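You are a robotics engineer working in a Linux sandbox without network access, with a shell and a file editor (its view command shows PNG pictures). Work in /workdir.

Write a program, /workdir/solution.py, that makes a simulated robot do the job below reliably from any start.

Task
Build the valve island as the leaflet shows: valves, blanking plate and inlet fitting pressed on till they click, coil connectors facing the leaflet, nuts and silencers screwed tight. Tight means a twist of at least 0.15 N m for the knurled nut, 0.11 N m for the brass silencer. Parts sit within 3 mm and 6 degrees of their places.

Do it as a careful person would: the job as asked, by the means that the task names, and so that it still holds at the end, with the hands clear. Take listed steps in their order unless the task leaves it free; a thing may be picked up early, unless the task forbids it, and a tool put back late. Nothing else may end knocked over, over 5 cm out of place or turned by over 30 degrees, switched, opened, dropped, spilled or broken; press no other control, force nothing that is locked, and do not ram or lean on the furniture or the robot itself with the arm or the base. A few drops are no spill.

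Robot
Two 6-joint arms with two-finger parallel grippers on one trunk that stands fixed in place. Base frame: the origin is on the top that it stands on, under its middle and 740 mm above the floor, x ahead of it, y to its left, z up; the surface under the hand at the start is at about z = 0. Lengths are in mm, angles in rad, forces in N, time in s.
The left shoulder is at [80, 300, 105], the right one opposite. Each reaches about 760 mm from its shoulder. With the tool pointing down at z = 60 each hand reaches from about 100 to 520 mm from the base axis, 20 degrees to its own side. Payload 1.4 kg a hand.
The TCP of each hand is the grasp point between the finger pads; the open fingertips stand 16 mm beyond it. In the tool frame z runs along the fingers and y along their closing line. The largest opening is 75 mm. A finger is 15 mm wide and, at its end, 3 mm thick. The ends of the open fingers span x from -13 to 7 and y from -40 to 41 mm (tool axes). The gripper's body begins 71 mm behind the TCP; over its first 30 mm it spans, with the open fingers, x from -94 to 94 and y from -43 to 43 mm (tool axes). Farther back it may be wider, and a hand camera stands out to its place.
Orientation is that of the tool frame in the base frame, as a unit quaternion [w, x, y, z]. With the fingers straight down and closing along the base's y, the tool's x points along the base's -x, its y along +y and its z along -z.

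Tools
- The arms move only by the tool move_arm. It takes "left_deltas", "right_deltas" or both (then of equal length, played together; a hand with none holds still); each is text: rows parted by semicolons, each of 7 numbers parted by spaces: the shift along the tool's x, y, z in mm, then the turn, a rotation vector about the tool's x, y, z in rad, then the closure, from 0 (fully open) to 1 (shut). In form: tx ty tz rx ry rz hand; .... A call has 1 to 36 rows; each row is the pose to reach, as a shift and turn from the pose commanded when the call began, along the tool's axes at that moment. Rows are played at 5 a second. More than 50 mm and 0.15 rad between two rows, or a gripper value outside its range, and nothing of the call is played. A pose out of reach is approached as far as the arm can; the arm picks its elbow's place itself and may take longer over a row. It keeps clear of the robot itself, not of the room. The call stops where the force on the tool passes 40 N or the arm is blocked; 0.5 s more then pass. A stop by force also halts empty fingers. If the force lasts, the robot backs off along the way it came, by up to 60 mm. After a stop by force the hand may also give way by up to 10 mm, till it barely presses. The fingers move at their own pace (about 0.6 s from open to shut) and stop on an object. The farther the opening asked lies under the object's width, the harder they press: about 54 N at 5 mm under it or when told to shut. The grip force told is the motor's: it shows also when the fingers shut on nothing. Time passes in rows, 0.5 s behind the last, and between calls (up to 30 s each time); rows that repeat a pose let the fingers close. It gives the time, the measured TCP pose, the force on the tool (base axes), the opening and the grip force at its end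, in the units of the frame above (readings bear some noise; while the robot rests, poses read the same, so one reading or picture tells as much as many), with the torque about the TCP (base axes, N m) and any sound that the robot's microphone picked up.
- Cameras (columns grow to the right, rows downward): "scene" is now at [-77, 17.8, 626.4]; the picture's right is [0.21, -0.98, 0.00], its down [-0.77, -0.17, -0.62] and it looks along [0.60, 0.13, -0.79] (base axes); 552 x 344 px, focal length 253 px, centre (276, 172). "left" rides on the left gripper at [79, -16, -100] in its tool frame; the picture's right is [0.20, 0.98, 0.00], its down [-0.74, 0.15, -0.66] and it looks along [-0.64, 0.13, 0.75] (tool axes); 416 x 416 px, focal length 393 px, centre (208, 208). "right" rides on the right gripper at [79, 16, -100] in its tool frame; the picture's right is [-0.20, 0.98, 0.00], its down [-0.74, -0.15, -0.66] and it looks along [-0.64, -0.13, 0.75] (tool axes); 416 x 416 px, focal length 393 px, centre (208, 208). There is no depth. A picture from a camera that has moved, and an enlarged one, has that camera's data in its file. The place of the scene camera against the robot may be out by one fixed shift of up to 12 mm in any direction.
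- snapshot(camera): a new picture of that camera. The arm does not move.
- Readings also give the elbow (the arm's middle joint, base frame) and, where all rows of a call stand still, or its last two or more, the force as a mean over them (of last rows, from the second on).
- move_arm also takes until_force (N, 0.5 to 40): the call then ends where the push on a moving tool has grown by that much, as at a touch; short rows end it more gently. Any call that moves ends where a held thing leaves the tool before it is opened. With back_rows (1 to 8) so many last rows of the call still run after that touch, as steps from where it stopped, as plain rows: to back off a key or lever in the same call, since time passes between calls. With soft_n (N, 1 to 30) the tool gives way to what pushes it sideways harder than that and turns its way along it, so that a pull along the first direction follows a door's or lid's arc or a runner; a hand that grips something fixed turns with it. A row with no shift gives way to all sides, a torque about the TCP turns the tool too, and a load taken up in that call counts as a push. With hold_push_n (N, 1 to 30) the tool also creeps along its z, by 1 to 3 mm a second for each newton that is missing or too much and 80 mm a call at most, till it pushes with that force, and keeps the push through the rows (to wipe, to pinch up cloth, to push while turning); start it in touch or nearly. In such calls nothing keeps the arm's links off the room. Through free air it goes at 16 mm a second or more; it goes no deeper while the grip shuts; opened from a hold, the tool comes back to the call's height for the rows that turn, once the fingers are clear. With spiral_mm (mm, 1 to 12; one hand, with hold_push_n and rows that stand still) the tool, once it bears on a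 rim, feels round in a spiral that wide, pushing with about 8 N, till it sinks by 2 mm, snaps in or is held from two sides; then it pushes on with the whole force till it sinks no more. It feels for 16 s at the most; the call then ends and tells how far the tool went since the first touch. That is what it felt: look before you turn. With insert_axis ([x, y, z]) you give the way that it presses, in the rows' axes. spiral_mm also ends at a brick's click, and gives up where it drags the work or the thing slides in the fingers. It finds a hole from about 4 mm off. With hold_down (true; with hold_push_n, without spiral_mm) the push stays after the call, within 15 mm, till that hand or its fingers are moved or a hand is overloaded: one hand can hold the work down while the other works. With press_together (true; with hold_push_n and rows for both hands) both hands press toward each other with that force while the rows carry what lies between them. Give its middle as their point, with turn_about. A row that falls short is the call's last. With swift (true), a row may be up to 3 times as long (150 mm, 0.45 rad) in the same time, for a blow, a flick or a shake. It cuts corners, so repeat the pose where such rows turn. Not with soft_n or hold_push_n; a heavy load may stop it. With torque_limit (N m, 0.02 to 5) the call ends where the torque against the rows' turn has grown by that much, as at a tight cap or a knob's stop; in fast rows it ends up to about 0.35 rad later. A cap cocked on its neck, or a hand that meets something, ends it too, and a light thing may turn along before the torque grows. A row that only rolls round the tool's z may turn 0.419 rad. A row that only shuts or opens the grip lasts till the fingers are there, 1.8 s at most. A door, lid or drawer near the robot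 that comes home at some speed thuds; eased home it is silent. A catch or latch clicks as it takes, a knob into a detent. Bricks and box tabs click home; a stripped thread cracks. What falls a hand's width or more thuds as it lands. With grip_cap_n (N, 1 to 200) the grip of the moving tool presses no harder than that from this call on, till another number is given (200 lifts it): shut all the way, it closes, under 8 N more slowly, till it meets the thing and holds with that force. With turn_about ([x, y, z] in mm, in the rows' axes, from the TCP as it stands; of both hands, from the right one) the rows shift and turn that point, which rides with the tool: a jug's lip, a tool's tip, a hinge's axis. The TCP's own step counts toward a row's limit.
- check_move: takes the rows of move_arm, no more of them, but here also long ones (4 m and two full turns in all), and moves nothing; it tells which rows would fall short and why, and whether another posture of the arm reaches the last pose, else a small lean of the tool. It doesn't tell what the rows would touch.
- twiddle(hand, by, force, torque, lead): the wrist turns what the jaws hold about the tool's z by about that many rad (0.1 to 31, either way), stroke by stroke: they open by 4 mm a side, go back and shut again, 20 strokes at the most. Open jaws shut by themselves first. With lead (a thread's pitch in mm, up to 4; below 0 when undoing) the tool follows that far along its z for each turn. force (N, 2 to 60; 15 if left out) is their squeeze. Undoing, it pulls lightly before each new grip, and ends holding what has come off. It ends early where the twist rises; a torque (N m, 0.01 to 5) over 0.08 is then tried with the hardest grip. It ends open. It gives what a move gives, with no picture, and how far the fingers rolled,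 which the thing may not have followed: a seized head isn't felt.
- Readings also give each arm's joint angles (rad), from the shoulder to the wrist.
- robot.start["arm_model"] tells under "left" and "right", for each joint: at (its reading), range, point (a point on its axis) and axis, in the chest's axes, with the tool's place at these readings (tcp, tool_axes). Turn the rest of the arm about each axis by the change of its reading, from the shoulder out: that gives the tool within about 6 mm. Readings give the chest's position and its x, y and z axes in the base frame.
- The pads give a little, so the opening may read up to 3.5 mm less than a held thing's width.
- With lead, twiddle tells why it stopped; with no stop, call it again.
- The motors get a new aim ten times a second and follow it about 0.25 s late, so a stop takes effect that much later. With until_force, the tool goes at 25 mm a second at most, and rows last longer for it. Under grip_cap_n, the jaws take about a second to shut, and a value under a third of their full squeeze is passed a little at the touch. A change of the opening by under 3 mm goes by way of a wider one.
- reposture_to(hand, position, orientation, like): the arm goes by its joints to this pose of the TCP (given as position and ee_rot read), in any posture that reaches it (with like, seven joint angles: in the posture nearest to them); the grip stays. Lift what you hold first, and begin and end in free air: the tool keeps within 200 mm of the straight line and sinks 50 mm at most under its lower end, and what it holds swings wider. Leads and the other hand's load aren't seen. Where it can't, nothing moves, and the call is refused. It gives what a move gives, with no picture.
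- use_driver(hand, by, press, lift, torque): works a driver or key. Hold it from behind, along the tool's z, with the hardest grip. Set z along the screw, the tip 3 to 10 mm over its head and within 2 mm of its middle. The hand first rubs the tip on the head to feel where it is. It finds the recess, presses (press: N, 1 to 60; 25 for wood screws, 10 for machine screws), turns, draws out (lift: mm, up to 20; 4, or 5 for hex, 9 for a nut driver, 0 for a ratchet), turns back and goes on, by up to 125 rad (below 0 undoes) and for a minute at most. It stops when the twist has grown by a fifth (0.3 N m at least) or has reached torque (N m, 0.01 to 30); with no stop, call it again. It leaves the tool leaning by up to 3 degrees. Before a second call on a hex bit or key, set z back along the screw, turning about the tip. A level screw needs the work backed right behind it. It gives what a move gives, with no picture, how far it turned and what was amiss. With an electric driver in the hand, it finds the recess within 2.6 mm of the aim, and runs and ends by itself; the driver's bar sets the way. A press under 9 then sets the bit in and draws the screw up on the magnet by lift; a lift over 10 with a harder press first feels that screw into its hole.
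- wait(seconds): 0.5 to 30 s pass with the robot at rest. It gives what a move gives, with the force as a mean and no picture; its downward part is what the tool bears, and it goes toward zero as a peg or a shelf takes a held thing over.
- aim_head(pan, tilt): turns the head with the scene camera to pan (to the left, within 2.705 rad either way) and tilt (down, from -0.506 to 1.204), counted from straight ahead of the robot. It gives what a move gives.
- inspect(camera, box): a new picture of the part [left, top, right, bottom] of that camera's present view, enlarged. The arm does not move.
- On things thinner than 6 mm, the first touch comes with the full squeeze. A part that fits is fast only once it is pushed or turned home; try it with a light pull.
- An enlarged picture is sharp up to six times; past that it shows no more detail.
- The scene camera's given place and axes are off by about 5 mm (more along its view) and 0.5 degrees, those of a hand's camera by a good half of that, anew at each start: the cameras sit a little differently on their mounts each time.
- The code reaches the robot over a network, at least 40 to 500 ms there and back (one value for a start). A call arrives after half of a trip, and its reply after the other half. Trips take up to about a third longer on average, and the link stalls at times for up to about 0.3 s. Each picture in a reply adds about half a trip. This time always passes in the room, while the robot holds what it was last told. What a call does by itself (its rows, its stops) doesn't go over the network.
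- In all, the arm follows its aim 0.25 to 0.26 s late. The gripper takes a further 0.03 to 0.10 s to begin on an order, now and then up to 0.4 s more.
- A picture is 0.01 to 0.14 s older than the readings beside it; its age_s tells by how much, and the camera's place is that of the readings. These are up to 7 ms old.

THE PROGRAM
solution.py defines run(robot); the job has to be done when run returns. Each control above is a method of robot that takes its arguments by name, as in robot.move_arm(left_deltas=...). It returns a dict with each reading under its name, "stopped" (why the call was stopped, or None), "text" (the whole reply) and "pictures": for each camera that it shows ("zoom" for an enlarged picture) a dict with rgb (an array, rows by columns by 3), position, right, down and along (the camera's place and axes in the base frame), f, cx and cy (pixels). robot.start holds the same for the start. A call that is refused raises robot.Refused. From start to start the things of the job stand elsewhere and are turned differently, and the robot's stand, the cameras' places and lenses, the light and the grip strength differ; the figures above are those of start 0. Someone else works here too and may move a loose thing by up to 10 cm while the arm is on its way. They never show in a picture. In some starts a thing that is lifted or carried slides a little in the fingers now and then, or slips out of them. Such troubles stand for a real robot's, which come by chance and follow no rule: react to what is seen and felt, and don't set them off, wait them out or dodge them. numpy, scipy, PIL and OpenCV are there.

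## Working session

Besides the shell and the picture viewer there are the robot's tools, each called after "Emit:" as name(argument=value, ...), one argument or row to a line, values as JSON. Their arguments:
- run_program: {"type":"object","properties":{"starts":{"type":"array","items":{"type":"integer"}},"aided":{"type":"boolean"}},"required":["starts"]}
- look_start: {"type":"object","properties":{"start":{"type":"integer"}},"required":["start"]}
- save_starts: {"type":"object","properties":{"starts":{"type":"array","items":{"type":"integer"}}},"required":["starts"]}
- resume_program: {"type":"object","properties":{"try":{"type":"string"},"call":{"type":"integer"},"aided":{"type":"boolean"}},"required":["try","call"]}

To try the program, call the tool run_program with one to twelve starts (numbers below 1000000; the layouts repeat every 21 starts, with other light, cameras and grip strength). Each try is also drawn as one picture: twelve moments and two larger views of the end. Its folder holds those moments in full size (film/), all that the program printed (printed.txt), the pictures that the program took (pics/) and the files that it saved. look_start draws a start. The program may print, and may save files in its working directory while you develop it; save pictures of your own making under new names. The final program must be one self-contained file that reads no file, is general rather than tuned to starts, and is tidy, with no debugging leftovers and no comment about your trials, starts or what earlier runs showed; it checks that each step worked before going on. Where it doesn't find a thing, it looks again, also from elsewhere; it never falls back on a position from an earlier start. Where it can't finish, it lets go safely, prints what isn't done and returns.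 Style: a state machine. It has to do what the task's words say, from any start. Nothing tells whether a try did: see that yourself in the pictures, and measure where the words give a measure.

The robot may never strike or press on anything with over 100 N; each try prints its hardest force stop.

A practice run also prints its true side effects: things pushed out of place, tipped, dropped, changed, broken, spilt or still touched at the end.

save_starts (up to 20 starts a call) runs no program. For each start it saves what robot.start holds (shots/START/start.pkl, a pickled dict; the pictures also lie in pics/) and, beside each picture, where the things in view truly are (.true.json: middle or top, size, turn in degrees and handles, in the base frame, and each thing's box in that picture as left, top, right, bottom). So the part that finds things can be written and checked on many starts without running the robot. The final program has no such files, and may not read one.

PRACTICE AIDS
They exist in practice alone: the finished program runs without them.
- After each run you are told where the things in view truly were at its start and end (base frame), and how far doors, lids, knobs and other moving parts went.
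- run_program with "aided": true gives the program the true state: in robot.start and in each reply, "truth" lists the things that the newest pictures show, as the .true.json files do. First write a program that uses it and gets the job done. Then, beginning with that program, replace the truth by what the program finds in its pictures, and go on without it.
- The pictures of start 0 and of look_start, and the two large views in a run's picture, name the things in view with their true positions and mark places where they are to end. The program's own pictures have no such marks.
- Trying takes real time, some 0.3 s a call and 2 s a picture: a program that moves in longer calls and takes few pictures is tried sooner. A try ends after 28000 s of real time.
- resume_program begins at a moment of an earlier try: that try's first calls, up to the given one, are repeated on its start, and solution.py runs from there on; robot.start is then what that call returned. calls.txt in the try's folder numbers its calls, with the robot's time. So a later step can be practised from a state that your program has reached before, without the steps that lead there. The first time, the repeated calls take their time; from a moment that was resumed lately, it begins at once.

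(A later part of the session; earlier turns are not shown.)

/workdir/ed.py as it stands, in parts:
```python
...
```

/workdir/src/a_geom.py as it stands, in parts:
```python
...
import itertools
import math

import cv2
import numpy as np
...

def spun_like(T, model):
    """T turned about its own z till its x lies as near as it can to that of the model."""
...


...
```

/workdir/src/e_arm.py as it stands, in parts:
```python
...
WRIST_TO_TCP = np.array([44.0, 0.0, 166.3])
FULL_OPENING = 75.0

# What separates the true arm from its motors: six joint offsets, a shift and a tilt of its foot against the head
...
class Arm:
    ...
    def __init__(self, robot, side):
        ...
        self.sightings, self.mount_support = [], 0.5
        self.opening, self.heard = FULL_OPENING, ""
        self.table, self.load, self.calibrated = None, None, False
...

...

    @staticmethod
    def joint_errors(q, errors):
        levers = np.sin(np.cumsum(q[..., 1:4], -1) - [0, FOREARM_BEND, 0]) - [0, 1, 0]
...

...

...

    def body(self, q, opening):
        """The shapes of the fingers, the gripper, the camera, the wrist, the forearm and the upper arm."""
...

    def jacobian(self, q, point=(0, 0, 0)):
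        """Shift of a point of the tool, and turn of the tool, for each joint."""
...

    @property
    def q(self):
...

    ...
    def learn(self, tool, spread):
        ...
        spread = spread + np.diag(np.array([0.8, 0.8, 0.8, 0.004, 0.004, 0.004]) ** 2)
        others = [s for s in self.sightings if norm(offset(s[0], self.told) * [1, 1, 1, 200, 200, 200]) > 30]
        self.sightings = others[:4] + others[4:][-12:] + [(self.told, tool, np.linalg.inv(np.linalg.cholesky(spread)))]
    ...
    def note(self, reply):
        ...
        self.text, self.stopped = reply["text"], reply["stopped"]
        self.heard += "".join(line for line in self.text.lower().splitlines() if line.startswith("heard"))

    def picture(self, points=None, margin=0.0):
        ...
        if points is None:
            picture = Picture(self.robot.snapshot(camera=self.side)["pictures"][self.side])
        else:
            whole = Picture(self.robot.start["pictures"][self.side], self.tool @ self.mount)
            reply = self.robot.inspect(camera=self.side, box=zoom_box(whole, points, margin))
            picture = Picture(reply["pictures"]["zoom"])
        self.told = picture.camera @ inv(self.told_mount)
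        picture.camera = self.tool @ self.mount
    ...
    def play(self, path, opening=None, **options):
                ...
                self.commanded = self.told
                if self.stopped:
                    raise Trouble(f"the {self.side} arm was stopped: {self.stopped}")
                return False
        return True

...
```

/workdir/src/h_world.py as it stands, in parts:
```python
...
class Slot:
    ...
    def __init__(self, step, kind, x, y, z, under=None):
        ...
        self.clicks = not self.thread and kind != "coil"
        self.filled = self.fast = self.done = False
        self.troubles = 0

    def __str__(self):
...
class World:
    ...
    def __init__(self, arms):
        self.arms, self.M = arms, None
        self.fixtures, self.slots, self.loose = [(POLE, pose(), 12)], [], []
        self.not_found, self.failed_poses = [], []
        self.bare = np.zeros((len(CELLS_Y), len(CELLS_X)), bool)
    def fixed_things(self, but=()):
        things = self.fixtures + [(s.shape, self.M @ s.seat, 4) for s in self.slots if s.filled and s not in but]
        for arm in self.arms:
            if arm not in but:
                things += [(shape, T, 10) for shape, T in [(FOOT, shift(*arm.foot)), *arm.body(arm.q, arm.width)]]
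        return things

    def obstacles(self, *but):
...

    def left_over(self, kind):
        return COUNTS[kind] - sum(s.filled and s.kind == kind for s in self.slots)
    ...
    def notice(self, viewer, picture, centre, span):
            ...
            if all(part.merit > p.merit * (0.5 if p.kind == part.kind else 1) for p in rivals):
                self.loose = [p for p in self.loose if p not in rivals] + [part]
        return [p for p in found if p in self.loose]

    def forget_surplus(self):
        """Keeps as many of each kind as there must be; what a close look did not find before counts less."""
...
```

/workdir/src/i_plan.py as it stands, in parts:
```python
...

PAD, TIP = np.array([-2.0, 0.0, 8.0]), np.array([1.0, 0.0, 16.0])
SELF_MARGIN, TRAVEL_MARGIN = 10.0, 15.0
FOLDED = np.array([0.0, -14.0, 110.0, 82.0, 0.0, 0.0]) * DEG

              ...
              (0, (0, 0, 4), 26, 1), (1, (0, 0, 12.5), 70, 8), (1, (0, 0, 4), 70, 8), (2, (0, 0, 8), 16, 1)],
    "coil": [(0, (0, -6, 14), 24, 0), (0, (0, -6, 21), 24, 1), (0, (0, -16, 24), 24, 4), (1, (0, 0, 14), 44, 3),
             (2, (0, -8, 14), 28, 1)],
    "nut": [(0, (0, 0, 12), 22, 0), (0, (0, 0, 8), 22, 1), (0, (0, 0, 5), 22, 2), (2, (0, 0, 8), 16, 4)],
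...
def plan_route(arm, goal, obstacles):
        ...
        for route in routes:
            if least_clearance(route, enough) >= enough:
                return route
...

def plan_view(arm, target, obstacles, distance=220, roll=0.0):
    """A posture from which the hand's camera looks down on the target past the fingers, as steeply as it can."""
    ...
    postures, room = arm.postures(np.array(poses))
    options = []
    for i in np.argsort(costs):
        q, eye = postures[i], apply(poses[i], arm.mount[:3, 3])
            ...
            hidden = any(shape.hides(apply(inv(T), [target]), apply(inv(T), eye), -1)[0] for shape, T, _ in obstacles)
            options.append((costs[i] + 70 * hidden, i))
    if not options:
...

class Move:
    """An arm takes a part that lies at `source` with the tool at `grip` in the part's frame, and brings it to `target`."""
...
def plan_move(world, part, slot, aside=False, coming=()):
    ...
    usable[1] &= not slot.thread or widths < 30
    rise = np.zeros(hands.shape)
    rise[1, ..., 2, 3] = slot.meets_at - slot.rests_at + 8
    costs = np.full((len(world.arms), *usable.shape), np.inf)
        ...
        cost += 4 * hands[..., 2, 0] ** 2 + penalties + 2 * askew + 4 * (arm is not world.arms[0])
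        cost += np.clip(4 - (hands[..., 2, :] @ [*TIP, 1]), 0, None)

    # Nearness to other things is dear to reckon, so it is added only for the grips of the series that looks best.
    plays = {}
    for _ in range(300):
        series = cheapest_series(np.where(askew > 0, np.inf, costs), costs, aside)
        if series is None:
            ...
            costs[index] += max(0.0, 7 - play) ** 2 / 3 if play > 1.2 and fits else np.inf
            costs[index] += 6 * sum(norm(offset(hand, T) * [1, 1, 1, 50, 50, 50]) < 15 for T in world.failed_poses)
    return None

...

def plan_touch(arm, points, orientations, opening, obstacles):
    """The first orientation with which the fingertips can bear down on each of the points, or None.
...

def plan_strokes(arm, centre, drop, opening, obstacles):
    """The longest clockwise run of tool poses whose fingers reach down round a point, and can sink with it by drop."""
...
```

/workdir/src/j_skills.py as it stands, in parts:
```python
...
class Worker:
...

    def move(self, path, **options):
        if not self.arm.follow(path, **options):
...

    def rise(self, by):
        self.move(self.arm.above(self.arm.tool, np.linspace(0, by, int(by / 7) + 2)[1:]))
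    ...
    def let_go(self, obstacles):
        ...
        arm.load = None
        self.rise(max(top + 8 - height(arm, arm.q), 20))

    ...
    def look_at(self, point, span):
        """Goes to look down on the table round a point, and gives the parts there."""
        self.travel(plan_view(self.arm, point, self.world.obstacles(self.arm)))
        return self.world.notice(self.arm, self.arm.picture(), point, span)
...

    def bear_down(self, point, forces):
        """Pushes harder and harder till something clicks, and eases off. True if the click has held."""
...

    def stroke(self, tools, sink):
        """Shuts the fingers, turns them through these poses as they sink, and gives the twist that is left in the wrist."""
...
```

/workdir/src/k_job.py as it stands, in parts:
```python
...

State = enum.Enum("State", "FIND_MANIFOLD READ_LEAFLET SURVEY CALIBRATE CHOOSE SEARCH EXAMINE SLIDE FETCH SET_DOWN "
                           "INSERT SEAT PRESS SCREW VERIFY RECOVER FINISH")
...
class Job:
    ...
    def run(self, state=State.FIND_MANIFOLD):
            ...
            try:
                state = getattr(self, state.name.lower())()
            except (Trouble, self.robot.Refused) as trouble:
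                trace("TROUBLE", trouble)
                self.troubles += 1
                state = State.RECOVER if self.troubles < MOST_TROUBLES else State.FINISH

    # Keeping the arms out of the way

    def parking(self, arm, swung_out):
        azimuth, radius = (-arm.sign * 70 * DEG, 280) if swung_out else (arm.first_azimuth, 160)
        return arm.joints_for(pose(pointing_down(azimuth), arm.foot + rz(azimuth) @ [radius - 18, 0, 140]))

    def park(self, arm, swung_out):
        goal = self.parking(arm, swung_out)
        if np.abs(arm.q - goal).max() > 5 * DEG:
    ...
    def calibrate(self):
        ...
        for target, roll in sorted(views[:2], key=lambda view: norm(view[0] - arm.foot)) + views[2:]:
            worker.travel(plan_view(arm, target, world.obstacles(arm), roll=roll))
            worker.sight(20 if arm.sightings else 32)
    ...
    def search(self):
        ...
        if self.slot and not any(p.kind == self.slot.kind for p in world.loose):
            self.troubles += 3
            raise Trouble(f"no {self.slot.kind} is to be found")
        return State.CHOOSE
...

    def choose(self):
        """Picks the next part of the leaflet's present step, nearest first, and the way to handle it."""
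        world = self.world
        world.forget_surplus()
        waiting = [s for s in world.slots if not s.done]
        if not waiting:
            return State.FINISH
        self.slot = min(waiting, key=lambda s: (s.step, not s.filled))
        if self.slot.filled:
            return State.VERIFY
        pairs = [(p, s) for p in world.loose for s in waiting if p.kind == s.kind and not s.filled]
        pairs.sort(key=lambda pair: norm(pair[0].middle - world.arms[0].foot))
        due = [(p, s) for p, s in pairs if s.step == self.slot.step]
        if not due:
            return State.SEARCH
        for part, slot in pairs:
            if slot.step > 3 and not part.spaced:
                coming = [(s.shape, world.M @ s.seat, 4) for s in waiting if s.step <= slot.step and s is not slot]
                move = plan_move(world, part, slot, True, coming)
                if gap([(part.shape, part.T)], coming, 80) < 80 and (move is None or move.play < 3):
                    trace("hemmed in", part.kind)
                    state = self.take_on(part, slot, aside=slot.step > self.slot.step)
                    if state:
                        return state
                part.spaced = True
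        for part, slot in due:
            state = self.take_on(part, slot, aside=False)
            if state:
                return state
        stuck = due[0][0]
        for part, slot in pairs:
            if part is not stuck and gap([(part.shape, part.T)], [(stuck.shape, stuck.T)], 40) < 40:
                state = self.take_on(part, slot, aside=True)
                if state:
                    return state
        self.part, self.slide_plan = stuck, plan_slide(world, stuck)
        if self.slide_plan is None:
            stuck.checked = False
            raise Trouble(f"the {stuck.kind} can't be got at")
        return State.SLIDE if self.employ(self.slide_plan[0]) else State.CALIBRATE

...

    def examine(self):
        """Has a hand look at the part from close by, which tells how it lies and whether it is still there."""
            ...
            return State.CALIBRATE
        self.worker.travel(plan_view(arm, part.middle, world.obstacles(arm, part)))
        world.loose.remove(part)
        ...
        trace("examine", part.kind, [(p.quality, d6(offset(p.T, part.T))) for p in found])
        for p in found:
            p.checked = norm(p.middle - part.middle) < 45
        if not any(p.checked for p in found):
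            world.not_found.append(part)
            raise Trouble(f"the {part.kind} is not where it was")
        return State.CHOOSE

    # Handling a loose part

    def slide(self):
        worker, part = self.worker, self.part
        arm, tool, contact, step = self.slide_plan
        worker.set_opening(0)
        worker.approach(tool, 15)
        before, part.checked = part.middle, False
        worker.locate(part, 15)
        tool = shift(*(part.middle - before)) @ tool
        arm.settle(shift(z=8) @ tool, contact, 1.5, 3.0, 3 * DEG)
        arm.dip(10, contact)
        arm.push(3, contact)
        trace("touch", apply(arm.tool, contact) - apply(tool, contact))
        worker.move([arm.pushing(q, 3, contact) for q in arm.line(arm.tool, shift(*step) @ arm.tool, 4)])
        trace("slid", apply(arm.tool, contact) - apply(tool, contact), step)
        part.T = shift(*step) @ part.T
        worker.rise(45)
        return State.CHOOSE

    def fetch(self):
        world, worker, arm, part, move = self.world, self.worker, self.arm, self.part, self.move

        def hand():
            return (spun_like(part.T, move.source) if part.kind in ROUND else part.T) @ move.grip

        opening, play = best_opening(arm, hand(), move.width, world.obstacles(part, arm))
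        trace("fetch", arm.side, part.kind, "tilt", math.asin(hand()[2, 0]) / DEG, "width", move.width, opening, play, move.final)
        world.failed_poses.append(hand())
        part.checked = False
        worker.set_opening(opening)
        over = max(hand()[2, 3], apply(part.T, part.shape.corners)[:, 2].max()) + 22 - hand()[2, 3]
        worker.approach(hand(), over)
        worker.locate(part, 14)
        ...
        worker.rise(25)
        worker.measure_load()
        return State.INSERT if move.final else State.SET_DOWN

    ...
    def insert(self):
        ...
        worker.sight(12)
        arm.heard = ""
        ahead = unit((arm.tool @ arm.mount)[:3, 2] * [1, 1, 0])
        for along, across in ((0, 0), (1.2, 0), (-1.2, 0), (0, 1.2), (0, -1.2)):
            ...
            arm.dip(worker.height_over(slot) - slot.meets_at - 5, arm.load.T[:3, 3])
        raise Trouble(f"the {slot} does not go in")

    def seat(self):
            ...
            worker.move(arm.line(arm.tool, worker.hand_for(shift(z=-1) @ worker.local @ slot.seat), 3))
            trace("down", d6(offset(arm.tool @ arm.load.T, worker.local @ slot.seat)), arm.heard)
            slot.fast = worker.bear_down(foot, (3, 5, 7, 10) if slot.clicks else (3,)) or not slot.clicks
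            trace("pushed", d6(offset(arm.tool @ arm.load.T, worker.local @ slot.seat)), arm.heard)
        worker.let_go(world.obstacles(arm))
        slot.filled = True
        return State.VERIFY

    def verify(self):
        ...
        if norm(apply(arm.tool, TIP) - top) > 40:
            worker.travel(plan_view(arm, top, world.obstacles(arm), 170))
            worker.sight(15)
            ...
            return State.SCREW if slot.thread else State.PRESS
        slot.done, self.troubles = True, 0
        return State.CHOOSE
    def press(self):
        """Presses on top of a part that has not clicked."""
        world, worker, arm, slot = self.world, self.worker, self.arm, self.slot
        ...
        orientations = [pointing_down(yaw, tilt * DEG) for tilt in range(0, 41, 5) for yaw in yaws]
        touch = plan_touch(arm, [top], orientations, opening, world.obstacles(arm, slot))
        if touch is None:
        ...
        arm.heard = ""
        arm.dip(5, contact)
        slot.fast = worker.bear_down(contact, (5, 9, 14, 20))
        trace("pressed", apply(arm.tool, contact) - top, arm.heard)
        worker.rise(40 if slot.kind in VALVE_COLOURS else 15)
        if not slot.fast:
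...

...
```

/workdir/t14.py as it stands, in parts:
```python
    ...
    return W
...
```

```bash
cd /workdir && grep -rh "heard" runs/*/log.txt runs/*/printed.txt 2>/dev/null | grep -o "heard:[a-z ,;0-9]*" | sort | uniq -c; cat > tmp/e.py <<'E'
from ed import *
sub('a','import math\n','import math\nimport re\n')
# ---- arm
sub('e','self.opening, self.heard = FULL_OPENING, ""','self.opening, self.clicks = FULL_OPENING, []')
between('e','    def body(self','    def jacobian','''    def shapes_at(self, poses, opening):
        hand = (finger_shape(round(opening)), GRIPPER, CAMERAS[self.side])
        return [(shape, poses[3]) for shape in hand] + list(zip(LINKS, poses))[::-1]

    def body(self, q, opening):
        """The shapes of the fingers, the gripper, the camera, the wrist, the forearm and the upper arm."""
        return self.shapes_at(self.stand @ np.array(self.link_poses(q + self.joint_errors(q, self.errors))), opening)

    def self_gap(self, q, others):
        """How far, as the robot reckons it, the hand keeps off the pole, the arm's own base and these other arms."""
        body = self.shapes_at(self.link_poses(self.reckoned(q)), 40)
        robot = [(POLE, pose()), (FOOT, shift(*self.foot)), (FOOT, shift(*self.foot * [1, -1, 1])), body[5]]
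        for other in others:
            robot += other.shapes_at(other.link_poses(other.reckoned(other.q)), other.width) * (other is not self)
        return gap(body[:4], robot, 45)

''')
sub('e','''        self.heard += "".join(line for line in self.text.lower().splitlines() if line.startswith("heard"))
''','''        self.listen(reply)

    def listen(self, reply):
        """Notes where the hand was when a catch was heard, and whether it took hold (snap) or let go (pop)."""
        sounds = " ".join(re.findall(r"heard:.*", reply["text"]))
        if "snap" in sounds or "pop" in sounds:
            self.clicks.append((apply(self.tool, PAD), "snap" in sounds, "pop" in sounds))
''')
sub('e','''            picture = Picture(self.robot.snapshot(camera=self.side)["pictures"][self.side])
        else:
            whole = Picture(self.robot.start["pictures"][self.side], self.tool @ self.mount)
            reply = self.robot.inspect(camera=self.side, box=zoom_box(whole, points, margin))
            picture = Picture(reply["pictures"]["zoom"])
''','''            reply = self.robot.snapshot(camera=self.side)
        else:
            whole = Picture(self.robot.start["pictures"][self.side], self.tool @ self.mount)
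            reply = self.robot.inspect(camera=self.side, box=zoom_box(whole, points, margin))
        picture = Picture(reply["pictures"][self.side if points is None else "zoom"])
        self.listen(reply)
''')
sub('e','FULL_OPENING = 75.0\n','PAD, TIP = np.array([-2.0, 0.0, 8.0]), np.array([1.0, 0.0, 16.0])\nFULL_OPENING = 75.0\n')
sub('i','PAD, TIP = np.array([-2.0, 0.0, 8.0]), np.array([1.0, 0.0, 16.0])\n','')
sub('e','''                if self.stopped:
                    raise Trouble(f"the {self.side} arm was stopped: {self.stopped}")
                return False''','''                if self.stopped:
                    raise Trouble(f"the {self.side} arm was stopped: {self.stopped}")
                self.anchor()
                return False''')
sub('e','''    @staticmethod
    def lag''','''    def permits(self, path, last=36):
        """Whether the robot, which keeps the arm off itself, would play so many last rows of a path in full."""
        steps = self.in_steps(path, 2.5)
        if len(steps) > 36:
            steps = np.concatenate([steps[np.linspace(0, len(steps) - 11, 26).astype(int)], steps[-10:]])
        reply = self.robot.check_move(**{self.side + "_deltas": self.rows(steps, [self.opening] * len(steps))})
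        short = re.search(r"fall short: row [\\d, ]*?(\\d+) \\(", reply["text"])
        return not short or int(short[1]) <= len(steps) - last

    @staticmethod
    def lag''')
# ---- world
sub('h','''        self.filled = self.fast = self.done = False
        self.troubles = 0
''','''        self.filled = self.fast = self.done = self.snapped = False
        self.standing, self.tries = self.rests_at, 0
''')
sub('h','''        self.fixtures, self.slots, self.loose = [(POLE, pose(), 12)], [], []
        self.not_found, self.failed_poses = [], []''','''        self.fixtures, self.slots, self.loose = [], [], []
        self.not_found, self.failed_poses, self.barred_poses = [], [], {arm.side: [] for arm in arms}''')
sub('h','''        for arm in self.arms:
            if arm not in but:
                things += [(shape, T, 10) for shape, T in [(FOOT, shift(*arm.foot)), *arm.body(arm.q, arm.width)]]
        return things
''','''        for arm in self.arms:
            if arm not in but:
                things += [(shape, T, 10) for shape, T in [(FOOT, shift(*arm.foot)), *arm.body(arm.q, arm.width)]]
        return things + [(POLE, self.arms[0].stand, 12)]
''')
sub('h','''    def left_over(self''','''    def heed_clicks(self, arm, in_hand=None):
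        """Takes in which catches have taken hold or let go. A pop may also be that of a valve next to the hand's."""
        while arm.clicks:
            point, snap, pop = arm.clicks.pop(0)
            slots = [s for s in self.slots if s.clicks and (s.filled or s is in_hand)]
            apart = [abs(apply(inv(self.M @ s.seat), point)[0]) for s in slots]
            for slot, distance in zip(slots, apart):
                if distance == min(apart):
                    slot.fast, slot.snapped = not pop, slot.snapped or snap
                elif pop and distance < 60 and slot.kind in VALVE_COLOURS and in_hand not in slots:
                    slot.fast = False
                slot.done &= slot.fast

    def left_over(self''')
sub('h','''                self.loose = [p for p in self.loose if p not in rivals] + [part]
''','''                self.loose = [p for p in self.loose if p not in rivals] + [part]
                for same in (p for p in rivals if p.kind == part.kind and apart(p.T, part.T) < 8):
                    part.checked, part.spaced = same.checked, same.spaced
''')
sub('h','apart = [abs(','distances = [abs(')
sub('h','zip(slots, apart)','zip(slots, distances)')
sub('h','min(apart)','min(distances)')
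sub('a','''def spun_like(''','''def apart(A, B, lever=50.0):
    """How far one pose or many lie from the pose B, a turn counting by what it does at the end of a lever."""
    turned = 3 - np.sum(A[..., :3, :3] * B[:3, :3], (-1, -2))
    return np.sqrt(norm(A[..., :3, 3] - B[:3, 3]) ** 2 + lever ** 2 * np.abs(turned))


def spun_like(''')
sub('e','norm(offset(s[0], self.told) * [1, 1, 1, 200, 200, 200]) > 30','apart(s[0], self.told, 200) > 30')
# ---- planning
sub('i','''(0, (0, -6, 21), 24, 1), (0, (0, -16, 24), 24, 4), (1, (0, 0, 14), 44, 3),
             (2, (0, -8, 14), 28, 1)],''','''(0, (0, -6, 21), 24, 1), (0, (0, -16, 24), 24, 4), (0, (0, 6, 23), 24, 4),
             (1, (0, 0, 14), 44, 3), (2, (0, -8, 14), 28, 1)],''')
sub('i','''            if least_clearance(route, enough) >= enough:''','''            if least_clearance(route, enough) >= enough and arm.permits(route):''')
sub('i','def plan_view(arm, target, obstacles, distance=220, roll=0.0):','def plan_view(world, arm, target, distance=220, roll=0.0, part=None):')
sub('i','''    options = []
    for i in np.argsort(costs):''','''    options, obstacles = [], world.obstacles(arm, part)
    for i in np.argsort(costs):''')
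sub('i','''            options.append((costs[i] + 70 * hidden, i))''','''            options.append((costs[i] + 70 * hidden + 10 * (45 - arm.self_gap(q, world.arms)), i))''')
sub('i','''class Move:''','''def collide(tools, opening, obstacles):
    """A quick test: which of these poses of the tool, all near one another, put the hand into an obstacle."""
    fingers = finger_shape(opening)
    points = np.vstack([fingers.corners, fingers.rim[fingers.rim[:, 2] > -45][::2], GRIPPER.solids[0].corners, (90, 0, -115)])
    points = (points @ tools[:, :3, :3].transpose(0, 2, 1) + tools[:, None, :3, 3]).reshape(-1, 3)
    inside = np.zeros(len(points), bool)
    for shape, T, _ in obstacles:
        if shape.distance(apply(inv(T), tools[:1, :3, 3]))[0] < 150:
            local = apply(inv(T), points)
            near = ((local > shape.low - 1) & (local < shape.high + 1)).all(1)
            inside[near] |= shape.distance(local[near]) < 1
    return inside.reshape(len(tools), -1).any(1)


class Move:''')
sub('i','''    rise = np.zeros(hands.shape)
''','''    for stop, width in itertools.product((0, 1), set(widths)):
        chosen = usable[stop] & (widths == width)
        if chosen.any():
            usable[stop, chosen] = ~collide(hands[stop, chosen], width + 5, [*world.obstacles(part, *world.arms), *coming])
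    rise = np.zeros(hands.shape)
''')
sub('i','''        cost += np.clip(4 - (hands[..., 2, :] @ [*TIP, 1]), 0, None)
''','''        cost += np.clip(4 - (hands[..., 2, :] @ [*TIP, 1]), 0, None)
        for T in world.failed_poses:
            cost += 6 * (apart(hands, T) < 15)
        for T in world.barred_poses[arm.side]:
            cost[apart(hands, T) < 15] = np.inf
''')
sub('i','''            costs[index] += 6 * sum(norm(offset(hand, T) * [1, 1, 1, 50, 50, 50]) < 15 for T in world.failed_poses)
''','''            own = arm.self_gap(arm.postures(hand)[0], world.arms[1:])
            costs[index] += max(0.0, 35 - own) ** 2 / 30 if own > 0 else np.inf
''')
between('i','def plan_touch(','def plan_strokes','''def lowest_point(things, R):
    """The point that meets a level surface first, of things that the tool carries at the orientation R."""
    corners = np.vstack([apply(T, shape.corners) for shape, T in things])
    heights = corners @ R[2]
    return corners[heights < heights.min() + 0.8].mean(0)


def plan_press(arm, point, orientations, opening, obstacles):
    """The tool's pose and the point of it that touches, for the first orientation that can bear down on a point."""
    for R in orientations:
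        contact = lowest_point([(finger_shape(opening), pose())], R)
        tool = pose(R, point - R @ contact)
        postures, room = arm.postures(np.array([shift(z=8) @ tool, tool]))
        if room.min() > 2.5 * DEG and clearance(arm, postures[1], obstacles, opening, 3) >= 3:
            return tool, contact
    raise Trouble("no room to press")


def useful_shifts(arm, part, obstacles):
    """Clear shifts over the table that take a part into the open and within easy reach of the arm, the best first."""
    found = []
    for heading in bearing(arm, part.middle) + np.arange(24) * 15 * DEG:
        steps = np.r_[0, 24:201:8][:, None] * rz(heading)[:, 0]
        gaps = np.array([gap([(part.shape, shift(*step) @ part.T)], obstacles) for step in steps])
        strain = np.clip(np.abs(norm(part.middle + steps - arm.foot) - 350) - 170, 0, None)
        costs = 0.5 * strain - gaps + 0.1 * norm(steps)
        costs[np.minimum.accumulate(gaps) < min(gaps[0] - 1, 12)] = np.inf
        if costs.argmin():
            found.append((costs.min(), steps[costs.argmin()]))
    return [step for _, step in sorted(found, key=lambda f: f[0])]


def resting_lift(things, tool, part):
    """How far the tool has to be raised till the things that it carries are clear of a part."""
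    lifts = np.arange(75.0)
    points = (apply(part.T, part.shape.rim) - lifts[:, None, None] * UP).reshape(-1, 3)
    inside = np.any([shape.distance(apply(inv(tool @ T), points)) < 1 for shape, T in things], 0)
    return lifts[inside.reshape(len(lifts), -1).any(1)].max(initial=-1) + 1


# The tool starts at a pose and moves by a step. Where it can't get down behind the part, it rides on its far edge.
Push = collections.namedtuple("Push", "tool contact step riding")
PUSH_ANGLES = np.array(list(itertools.product(range(0, 77, 4), (0, -15, 15), (0, -45, 45, -70, 70, -90, 90, -105, 105))))


def plan_push(arm, part, obstacles, opening=0, load=()):
    """How the closed fingers, or the (shape, pose) that they hold, can push or rake a part to a better place; or None."""
    pusher = [(finger_shape(opening), pose()), *load]
    tilt, sway, roll = PUSH_ANGLES.T * DEG
    turns = pointing_down(bearing(arm, part.middle) + sway, tilt) @ rz(roll)
    contacts = np.array([lowest_point(pusher, R) for R in turns])
    hands = pose(turns, -np.einsum("nij,nj->ni", turns, contacts))
    awkward = np.abs(PUSH_ANGLES) @ [1, 0.2, 0.05]

    def clear(tool, step):
        tools = np.array([shift(*step * share) @ tool for share in np.linspace(0, 1, 6)] + [shift(z=15) @ tool])
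        postures, room = arm.postures(tools)
        return room.min() > 2 * DEG and all(clearance(arm, q, obstacles, opening, 3) >= 3 for q in postures) and all(
            gap([(shape, T @ held) for shape, held in load], obstacles, 5) >= 5 for T in tools)

    for step in useful_shifts(arm, part, obstacles)[:7]:
        way, options = unit(step), []
        line = part.middle * [1, 1, 0] + 5 * UP - np.arange(60)[:, None] * way
        rear = line[np.flatnonzero(part.shape.distance(apply(inv(part.T), line + 5 * UP)) < 0.5).max(initial=0)]
        for beyond in (16, 10):
            tools = shift(*(rear - beyond * way)) @ hands
            hopeful = (contacts[:, 2] > 10) & (arm.postures(shift(z=20) @ tools)[1] > 2 * DEG)
            for i in sorted(np.flatnonzero(hopeful), key=awkward.__getitem__):
                lift = resting_lift(pusher, tools[i], part)
                edge = resting_lift(pusher, shift(*way * (beyond + 2)) @ tools[i], part)
                tool = shift(z=lift) @ tools[i]
                if 0.3 * beyond + lift <= edge < 34 and clear(tool, step):
                    options.append((awkward[i] - beyond, Push(tool, contacts[i], step, lift > 0)))
                    break
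        if options:
            return min(options, key=lambda option: option[0])[1]
    return None


def plan_rake(world, arm, part):
    """A long part that the arm can take by one end to rake in a part beyond its reach, and that move; or None."""
    options = []
    for rake in world.loose:
        if rake is not part and rake.kind in ("plate", "coil", *VALVE_COLOURS):
            tools, widths, _ = grips(rake.kind)
            hands = rake.T @ tools
            usable = (np.abs(hands[:, 2, 1]) < 0.14) & (hands[:, 2, 2] < -0.45) & off_the_table(hands) & (widths < 30)
            for g in np.flatnonzero(usable & (arm.postures(hands)[1] > 4 * DEG)):
                if all(apart(hands[g], T) > 15 for T in world.failed_poses + world.barred_poses[arm.side]):
                    options.append((apply(inv(tools[g]), rake.shape.corners)[:, 2].max(), rake, tools[g], widths[g]))
    tries = 0
    for _, rake, grip, width in sorted(options, key=lambda option: -option[0]):
        play = best_opening(arm, rake.T @ grip, width, world.obstacles(rake, arm, world.arms[0]))[1]
        if play > 3 and arm.self_gap(arm.postures(rake.T @ grip)[0], world.arms[1:]) > 25 and tries < 5:
            tries += 1
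            if plan_push(arm, part, world.obstacles(part, arm, world.arms[0]), width, [(rake.shape, inv(grip))]):
                return rake, Move(arm, grip, width, play, rake.T, rake.T, False)
    return None


''')
E
./py tmp/e.py; python3 - <<'E'
s=open('/workdir/t14.py').read()
i=s.index("if __name__"); s=s[:i]+'''def handle(W,p,slot,until_grip=False):
    txt=p.kind[:3]+':'; A=W.arms[0]
    for i in range(6):
        m=plan_move(W,p,slot)
        if m is None:
            txt+='NONE(%d)'%norm(p.middle-A.foot); ob=W.obstacles(p,A); d=plan_push(A,p,ob)
            if d is None:
                r=plan_rake(W,A,p)
                if r is None: return txt+'!!!'
                d=plan_push(A,p,ob,r[1].width,[(r[0].shape,inv(r[1].grip))]); txt+='R'+r[0].kind[:3]+'%d'%d.contact[2]
            txt+='S%d/%d/%d%s'%(math.acos(-d.tool[2,2])/DEG+.5,A.postures(d.tool)[0][5]/DEG,norm(d.step),'r'*int(d.riding)); p.T=shift(*d.step)@p.T; continue
        if until_grip: break
        T=m.source@m.grip; pl=m.play
        txt+='%s%d%s%s'%('m' if m.arm is A else 'O',round(-math.asin(T[2,0])/DEG),'w' if m.width>40 else '','(%.0f)'%pl if pl<4 else '')
        g=m.arm.self_gap(m.arm.postures(T)[0],W.arms[1:]); txt+='<%d>'%g if g<30 else ''
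        if m.final: break
        p.T=m.target
    return txt
if __name__=='__main__':
  for s in map(int,sys.argv[1:]):
    W=make(s); out=[]; t0=time.time()
    for A in W.arms:
        q=A.q; A.errors=ERROR_USUAL.copy(); A.errors[3]=float(os.environ.get('J4',-2))*DEG; A.bias=A.reading_bias(A.errors); A.told=inv(A.bias)@A.tool_pose(q)
    for p in sorted(W.loose,key=lambda p:norm(p.middle-W.arms[0].foot)):
        if min(norm(p.middle-a.foot) for a in W.arms)>560: out.append(handle(W,p,[x for x in W.slots if x.kind==p.kind][0],True))
    for slot in W.slots:
        ps=sorted([p for p in W.loose if p.kind==slot.kind],key=lambda p:norm(p.middle-W.M[:3,3]))
        if not ps: continue
        p=ps[0]; out.append(handle(W,p,slot)); W.loose.remove(p); slot.filled=slot.done=True
    print(s,'%.0fs'%(time.time()-t0),' '.join(o for o in out if set(o[4:])&set('(<Ow')),flush=True)
'''
open('/workdir/t14.py','w').write(s)
E
(J4=-6 ./py t14.py 0 1 2 3 4 5 6 7 8 9 & J4=-6 ./py t14.py 10 11 12 13 14 15 16 17 18 19; wait)
```

```text
      3 heard: pop
     24 heard: snap
      1 heard: snapheard
      1 heard: thud 
10 4s pla:m0<28> red:O0m10 yel:m10<25> coi:m50wm20
0 29s yel:NONE(706)S64/-68/200r pla:NONE(729)Rblu70S60/98/200r pla:m30w(2)m10 gre:NONE(483)S8/37/23m20(2) yel:NONE(583)S32/85/63rm20 coi:m30<27>
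1 4s red:NONE(711)S68/75/200r coi:m0<27>m10
2 18s blu:O10m0 coi:NONE(438)S12/-22/104m20m10 coi:m20w(2)m10
3 11s nut:NONE(698)Rred70S52/-68/160r gre:m-10<27>m10 coi:m20wm20
4 4s coi:NONE(607)S36/-101/72r blu:m0(4) yel:m-10<21>m10
11 83s gre:NONE(707)S64/95/200r red:NONE(741)Rblu73S64/78/40rNONE(701)!!! sil:m0(4)m-30 red:NONE(701)!!! coi:m10<27> nut:m-30<22>
12 12s gre:NONE(595)S32/101/24rNONE(571)!!! yel:NONE(758)Rred73S76/-84/192r sil:m50(3) gre:NONE(571)!!! coi:m-10(1)m30 coi:m10<22>m20 coi:m20<26>
13 7s fit:m20<24> blu:m0(3)<19>m0 gre:m-20(2)m0 yel:m20<28> coi:m-10w(3)m10
5 57s coi:NONE(681)S60/-77/136r coi:NONE(733)Rblu62S64/90/184r pla:m10<26> gre:O0m10 coi:m0wm10 nut:NONE(434)!!!
6 3s red:m-10<28> coi:O50<3>m10
14 21s gre:NONE(627)S48/-69/152r pla:NONE(750)Rblu62S64/-89/72rNONE(688)S64/-80/200r sil:m-15wm-30 pla:m40w(2)m0 red:m50w(2) gre:NONE(530)!!! coi:m10w<19>m20 coi:m10<27> nut:m-20(3)
7 4s pla:m10(2) coi:m50(2)m20 nut:m40<28>
15 5s fit:m40(2) blu:O-30 gre:O40<18>m0m0
16 16s fit:m30(1) coi:m-20<23> nut:NONE(84)!!!
17 4s pla:m0<15> blu:m0(2)
8 39s pla:NONE(611)S32/-103/144r blu:NONE(677)S48/-104/200r yel:NONE(746)Rblu73S68/-70/104rNONE(677)S56/86/48rNONE(631)S44/86/80r yel:NONE(551)S28/-66/32rm-30m10 coi:m-10wm30
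9 5s pla:m40<27>m0 blu:m20<21> red:m0w(2) yel:O50<19>m10
18 59s coi:NONE(655)S52/67/144r coi:NONE(696)S64/68/184r pla:m30<29>m0 coi:NONE(535)S16/113/23rNONE(518)!!! coi:NONE(545)S24/-87/32rm20 nut:NONE(403)!!!
19 68s coi:NONE(691)S64/68/200r nut:NONE(701)S60/78/200r pla:m30<29>m0 yel:m10<25>m10 nut:NONE(388)!!!
```

```bash
cd /workdir && cat > tmp/e.py <<'E'
from ed import *
# ---- skills
between('j','    def move(self','    def rise','''    def move(self, path):
        arm = self.arm
        if not arm.follow(path) and apart(arm.tool, arm.true_pose(path[-1])) > 12:
            raise Trouble(f"the {arm.side} arm fell short")

    def travel(self, goal):
        route = plan_route(self.arm, goal, self.world.obstacles(self.arm))
        self.move([q for q in route for _ in range(2)][:-1])

    def may_take(self, tool):
        """Whether the robot would let the arm come down to this pose of the tool and move a little about it."""
        arm = self.arm
        descent = arm.above(tool, (50, 25, 0))
        if min(arm.self_gap(q, self.world.arms) for q in descent) >= 45:
            return True
        around = arm.postures(np.array([shift(*4 * rz(a * DEG)[:, 0]) @ tool for a in range(0, 360, 90)]))[0]
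        return arm.permits([*(np.r_[q[0], FOLDED[1:]] for q in (arm.q, descent[0])), *descent, *around], last=7)

''')
sub('j','max(top + 8 - height','max(top + 14 - height')
sub('j','plan_view(self.arm, point, self.world.obstacles(self.arm))','plan_view(self.world, self.arm, point)')
between('j','    def bear_down','    def stroke','''    def bear_down(self, slot, point, forces):
        """Pushes harder and harder till the slot's part clicks, and eases off."""
        for force in forces:
            self.world.heed_clicks(self.arm, slot)
            if not slot.fast:
                self.arm.push(force, point)
        self.arm.push(0, point)

''')
# ---- job
between('k','State = enum','    @property','''State = enum.Enum("State", "FIND_MANIFOLD READ_LEAFLET SURVEY CALIBRATE CHOOSE SEARCH EXAMINE FETCH PUSH SET_DOWN "
                           "INSERT SEAT VERIFY PRESS SCREW RECOVER FINISH")

# So many states may pass without one more part done; trouble counts as several.
PATIENCE, TROUBLE_COSTS = 160, 7


class Job:
    """Each state is the method of its name, and gives the next state. Trouble in any of them leads to RECOVER."""

    def __init__(self, robot):
        self.robot, self.head = robot, Head(robot)
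        self.world = World([Arm(robot, side) for side in ("left", "right")])
        self.worker = Worker(self.world.arms[0], self.world)
        self.slot = self.part = self.move = self.pushed = None
        self.searches, self.most_done, self.patience = 0, 0, PATIENCE

''')
between('k','            try:\n                state = getattr','    # Keeping the arms','''            try:
                state = getattr(self, state.name.lower())()
                self.patience -= 1
            except (Trouble, self.robot.Refused) as trouble:
                trace("TROUBLE", trouble)
                state = State.RECOVER
                self.patience -= TROUBLE_COSTS
            done = sum(slot.done for slot in self.world.slots)
            if done > self.most_done:
                self.most_done, self.patience = done, PATIENCE
            if state and self.patience <= 0:
                state = State.FINISH

''')
sub('k','plan_view(arm, target, world.obstacles(arm), roll=roll)','plan_view(world, arm, target, roll=roll)')
sub('k','plan_view(arm, part.middle, world.obstacles(arm, part))','plan_view(world, arm, part.middle, part=part)')
sub('k','plan_view(arm, top, world.obstacles(arm), 170)','plan_view(world, arm, top, 170)')
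sub('k','            self.troubles += 3\n','            self.patience -= 4 * TROUBLE_COSTS\n')
between('k','    def choose(self','    def examine(self','''    def choose(self):
        """Picks the next part of the leaflet's present step, nearest first, and the way to handle it."""
        world = self.world
        world.heed_clicks(self.arm)
        world.forget_surplus()
        waiting = [s for s in world.slots if not s.done]
        if not waiting:
            return State.FINISH
        self.slot, self.pushed = min(waiting, key=lambda s: (s.step, not s.filled)), None
        if self.slot.filled:
            return State.VERIFY
        pairs = [(p, s) for p in world.loose for s in waiting if p.kind == s.kind and not s.filled]
        pairs.sort(key=lambda pair: norm(pair[0].middle - world.arms[0].foot))
        due = [(p, s) for p, s in pairs if s.step == self.slot.step]
        if not due:
            return State.SEARCH
        in_the_way = [(p, s) for p, s in pairs if any(0 < norm(p.middle - other.middle) < 120 for other, _ in due)]
        choices = itertools.chain((self.bring_out(p, s) for p, s in pairs if not p.spaced),
                                  (self.take_on(p, s, aside=False) for p, s in due),
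                                  (self.push_on(p) for p in dict(due)),
                                  (self.take_on(p, s, aside=True) for p, s in dict(in_the_way).items()))
        state = next(filter(None, choices), None)
        if state is None:
            due[0][0].checked = False
            raise Trouble(f"the {due[0][0].kind} can't be got at")
        return state

    def bring_out(self, part, slot):
        """The state that begins to bring a part into the open while it can still be got at; None if there is no need."""
        world = self.world
        coming = [(s.shape, world.M @ s.seat, 4) for s in world.slots
                  if not s.filled and s.step <= slot.step and s is not slot]
        move = plan_move(world, part, slot, True, coming)
        state = None
        if move is None or move.play < 2.8:
            trace("hemmed in", part.kind, part.middle)
            state = self.take_on(part, slot, slot.step > self.slot.step, 2.8 if move else 0) or self.push_on(part)
        part.spaced = state is None
        return state

    def take_on(self, part, slot, aside, play=0):
        """The state that begins to move this part, or None if it can't be gripped with so much play."""
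        self.part = part
        if not part.checked:
            return State.EXAMINE
        self.move = plan_move(self.world, part, slot, aside)
        if self.move is None or self.move.play < play:
            return None
        self.slot = slot
        return State.FETCH if self.employ(self.move.arm) else State.CALIBRATE

    def push_on(self, part):
        """The state that begins to push or rake this part to where it can be gripped, or None."""
        world = self.world
        arm = min(world.arms, key=lambda a: abs(norm(part.middle - a.foot) - 380))
        if plan_push(arm, part, world.obstacles(part, arm, world.arms[0])):
            self.pushed = part
            return State.PUSH if self.employ(arm) else State.CALIBRATE
        raking = norm(part.middle - arm.foot) > 600 and plan_rake(world, arm, part)
        if not raking:
            return None
        (self.part, self.move), self.pushed = raking, part
        if not self.part.checked:
            return State.EXAMINE
        return State.FETCH if self.employ(arm) else State.CALIBRATE

''')
between('k','        for p in found:\n            p.checked','    def fetch(self','''        for p in found:
            if norm(p.middle - part.middle) < 45:
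                p.checked, p.spaced = True, part.spaced
        if not any(map(part.overlaps, found)):
            world.not_found.append(part)
        return State.SEARCH if part.kind in world.missing() and not found else State.CHOOSE

    # Handling a loose part

    def push(self):
        """Pushes or rakes a part over the table, with the closed fingers or with the long part that they hold."""
        world, worker, arm, part = self.world, self.worker, self.arm, self.pushed
        obstacles = world.obstacles(part, arm) + ([(arm.load.shape, self.move.target, 3)] if arm.load else [])

        def plan():
            held = (self.move.width, [(arm.load.shape, arm.load.T)]) if arm.load else ()
            found = plan_push(arm, part, obstacles, *held)
            if found is None:
                raise Trouble(f"the {part.kind} can't be pushed")
            return found

        part.checked = False
        if not arm.load:
            worker.set_opening(0)
        push = plan()
        top = apply(part.T, part.shape.corners)[:, 2].max()
        worker.approach(push.tool, top + 12 - apply(push.tool, push.contact)[2])
        worker.locate(part, 16)
        push = plan()
        trace("push", part.kind, math.acos(-push.tool[2, 2]) / DEG, arm.postures(push.tool)[0] / DEG, push.step, push.riding)
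        for over in (16, 4) if push.riding else (16, 0):
            hover = arm.above(push.tool, [over])[0]
            worker.move(arm.line(arm.tool, arm.true_pose(hover), 4))
            arm.settle(arm.true_pose(hover), push.contact, 1.5, 2.5, 3 * DEG)
        if push.riding:
            arm.dip(8, push.contact)
        force, start = 3 * push.riding, arm.tool
        trace("touch", apply(start, push.contact) - apply(push.tool, push.contact))
        worker.move([arm.pushing(q, force, push.contact) for q in [arm.q, *arm.line(start, shift(*push.step) @ start, 5)]])
        trace("pushed along", apply(arm.tool, push.contact) - apply(push.tool, push.contact))
        part.T = shift(*push.step) @ part.T
        worker.rise(top + 15)
        return State.SET_DOWN if arm.load else State.CHOOSE

''')
sub('k','''        world.failed_poses.append(hand())
''','''        for tool in (hand(), move.target @ move.grip):
            if not worker.may_take(tool):
                world.barred_poses[arm.side].append(tool)
                return State.CHOOSE
        world.failed_poses.append(hand())
''')
sub('k','''        worker.measure_load()
        return State.INSERT if move.final else State.SET_DOWN''','''        worker.measure_load()
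        return State.PUSH if self.pushed else State.INSERT if move.final else State.SET_DOWN''')
sub('k','''        arm.heard = ""
        ahead''','''        slot.tries += 1
        ahead''')
sub('k','''        raise Trouble(f"the {slot} does not go in")''','''        if slot.tries % 2 == 0:
            self.world.failed_poses.append(self.move.target @ self.move.grip)
            self.move.target, self.move.final = self.move.source, False
        raise Trouble(f"the {slot} does not go in")''')
sub('k',', arm.heard)',', arm.clicks)')
sub('k','''            slot.fast = worker.bear_down(foot, (3, 5, 7, 10) if slot.clicks else (3,)) or not slot.clicks
''','''            worker.bear_down(slot, foot, (3, 5, 7, 10) if slot.clicks else (3,))
            slot.fast |= not slot.clicks
''')
sub('k','''        slot.filled = True
        return State.VERIFY''','''        world.heed_clicks(arm, slot)
        slot.filled = True
        return State.VERIFY''')
sub('k','self.standing','slot.standing')
sub('k','slot.done, self.troubles = True, 0','slot.done = True')
between('k','        touch = plan_touch','        worker.set_opening(opening)','''        tool, contact = plan_press(arm, top, orientations, opening, world.obstacles(arm, slot))
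''')
between('k','        arm.heard = ""\n        arm.dip(5, contact)','    def screw(self','''        arm.dip(5, contact)
        heard = world.clicks_heard
        worker.bear_down(slot, contact, (5, 9, 14, 20))
        trace("pressed", apply(arm.tool, contact) - top, arm.clicks)
        worker.rise(45 if slot.kind in VALVE_COLOURS else 20)
        world.heed_clicks(arm, slot)
        if world.clicks_heard == heard:
            slot.fast, slot.snapped = slot.snapped, True
        return State.VERIFY

''')
sub('k','''"""Presses on top of a part that has not clicked."""''','''"""Presses on top of a part that may not have clicked. One that sits in its place and stays silent is home."""''')
sub('h','''            point, snap, pop = arm.clicks.pop(0)
''','''            point, snap, pop = arm.clicks.pop(0)
            self.clicks_heard += 1
''')
sub('h','self.arms, self.M = arms, None','self.arms, self.M, self.clicks_heard = arms, None, 0')
sub('k','''            if stiff and twist >= thread.tight:
                arm.grip([opening])
                worker.rise(28)
                slot.fast = True
                return State.VERIFY''','''            world.heed_clicks(arm)
            slot.fast = stiff and twist >= thread.tight
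            if slot.fast or not stack[0].fast and stack[0].clicks:
                arm.grip([opening])
                worker.rise(32)
                return State.CHOOSE''')
sub('k','''            self.part.T, arm.load = arm.tool @ arm.load.T, None
''','''            T, arm.load = arm.tool @ arm.load.T, None
            self.part.T = shift(z=-lowest([(self.part.shape, T)])) @ T
            world.loose.append(self.part)
''')
E
./py tmp/e.py; cat > dry.py <<'E'
"""decision logic over the layouts with the skills stubbed out"""
from t14 import *
exec(open('top.py').read())
def checkpoint(*a): pass
def trace(*a):
    if a[0]=='TROUBLE': OUT.append('!!'+str(a[1])); J.patience-=60; cv2.imwrite('tmp/stuck%d.png'%S,label(top(J.world,J.part.middle,220,.8),'%d %s %d'%(S,J.part.kind,norm(J.part.middle-J.world.arms[0].foot))))
def put(A,q): A.told=A.commanded=inv(A.bias)@A.tool_pose(q)
Arm.permits=lambda *a,**k:True
def travel(w,goal):
    r=plan_route(w.arm,goal,w.world.obstacles(w.arm)); put(w.arm,goal)
Worker.travel=travel; Worker.move=lambda w,p:put(w.arm,p[-1])
class Dry(Job):
    def calibrate(j): j.arm.calibrated=True; OUT.append('CAL'); return State.CHOOSE
    def examine(j):
        W,p=j.world,j.part; arm=min(W.arms,key=lambda a:abs(norm(p.middle-a.foot)-380)-150*(a is j.arm))
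        if not j.employ(arm): return State.CALIBRATE
        j.worker.travel(plan_view(W,arm,p.middle,part=p)); p.checked=True; return State.CHOOSE
    def fetch(j):
        m,p,A=j.move,j.part,j.arm; T=m.source@m.grip; g=A.self_gap(A.postures(T)[0],j.world.arms)
        OUT.append(p.kind[:3]+'%s%d%s%s%s'%('' if A is j.world.arms[0] else 'O',round(-math.asin(T[2,0])/DEG),'w' if m.width>40 else '','(%.0f)'%m.play if m.play<3.5 else '','<%d>'%g if g<20 else '')+('' if m.final else '>'))
        A.width=m.width+10; j.worker.approach(T,max(T[2,3],apply(p.T,p.shape.corners)[:,2].max())+22-T[2,3])
        j.world.loose.remove(p); A.load=Part(p.kind,inv(m.grip),1,1); put(A,A.above(T,[25])[0])
        return State.PUSH if j.pushed else State.INSERT if m.final else State.SET_DOWN
    def set_down(j):
        j.worker.approach(j.move.target@j.move.grip,14); j.arm.load=None; j.worker.rise(60)
        j.part.T=j.move.target; j.part.spaced=True; j.world.loose.append(j.part); return State.EXAMINE
    def insert(j):
        s=j.slot; j.worker.approach(j.move.target@j.move.grip,s.meets_at-s.rests_at+12); j.arm.load=None; j.worker.rise(40)
        if s.thread:
            r=plan_strokes(j.arm,apply(j.world.M@s.seat,(s.thread.grip_height+s.rests_at)*UP),s.rests_at,HOLDS[s.kind][0][2]+13,j.world.obstacles(j.arm,*[x for x in j.world.slots if x.seat[0,3]==s.seat[0,3]]))
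            if len(r)<17: OUT.append('[%d]'%(len(r)*7.5-7.5))
        s.filled=s.fast=s.done=True; return State.CHOOSE
    def push(j):
        A,p=j.arm,j.pushed; d=plan_push(A,p,j.world.obstacles(p,A),*((j.move.width,[(A.load.shape,A.load.T)]) if A.load else ()))
        OUT.append('PUSH:%s@%d/t%d/%d%s'%(p.kind[:3],norm(p.middle-A.foot),math.acos(-d.tool[2,2])/DEG+.5,norm(d.step),'r'*int(d.riding)))
        A.width=A.width if A.load else 0; j.worker.approach(d.tool,50)
        p.T=shift(*d.step)@p.T; put(A,A.above(shift(*d.step)@d.tool,[70])[0]); return State.SET_DOWN if A.load else State.CHOOSE
    def search(j): OUT.append('SEARCH'); return None
    def recover(j): j.arm.load=None; return State.CHOOSE
    def finish(j): return None
for S in map(int,sys.argv[1:]):
    W=make(S); OUT=[]; t0=time.time(); J=Dry.__new__(Dry); J.world=W; J.worker=Worker(W.arms[0],W); J.robot=type('R',(),{'Refused':KeyError})
    J.slot=J.part=J.move=J.pushed=None; J.most_done,J.patience=0,PATIENCE; W.arms[0].calibrated=True
    for A in W.arms:
        q=A.q; A.errors=ERROR_USUAL.copy(); A.errors[3]=float(os.environ.get('J4',-2))*DEG; A.bias=A.reading_bias(A.errors); put(A,q)
    for p in W.loose: p.checked=p.spaced=False
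    J.run(State.CHOOSE)
    print(S,'%.0fs'%(time.time()-t0),'done',J.most_done,'moves',len(OUT),' '.join(o for o in OUT if os.environ.get('ALL') or not re.fullmatch(r'[a-z]{3}-?\d+>?',o)),flush=True)
E
(J4=-6 ./py dry.py 0 1 2 3 4 5 6 7 8 9 & J4=-6 ./py dry.py 10 11 12 13 14 15 16 17 18 19; wait) 2>&1 | sort -n
```

```text
    J.run(State.CHOOSE)
    J.run(State.CHOOSE)
    ^^^^^^^^^^
    ^^^^^^^^^^
    checkpoint(self, state)
    checkpoint(self, state)
    ~~~~~^^^^^^^^^^^^^^
    ~~~~~^^^^^^^^^^^^^^
  File "/workdir/dry.py", line 47, in <module>
  File "/workdir/dry.py", line 47, in <module>
  File "/workdir/src/k_job.py", line 28, in run
  File "/workdir/src/k_job.py", line 28, in run
NameError: name 'checkpoint' is not defined. Did you mean: 'breakpoint'?
NameError: name 'checkpoint' is not defined. Did you mean: 'breakpoint'?
Traceback (most recent call last):
Traceback (most recent call last):
```

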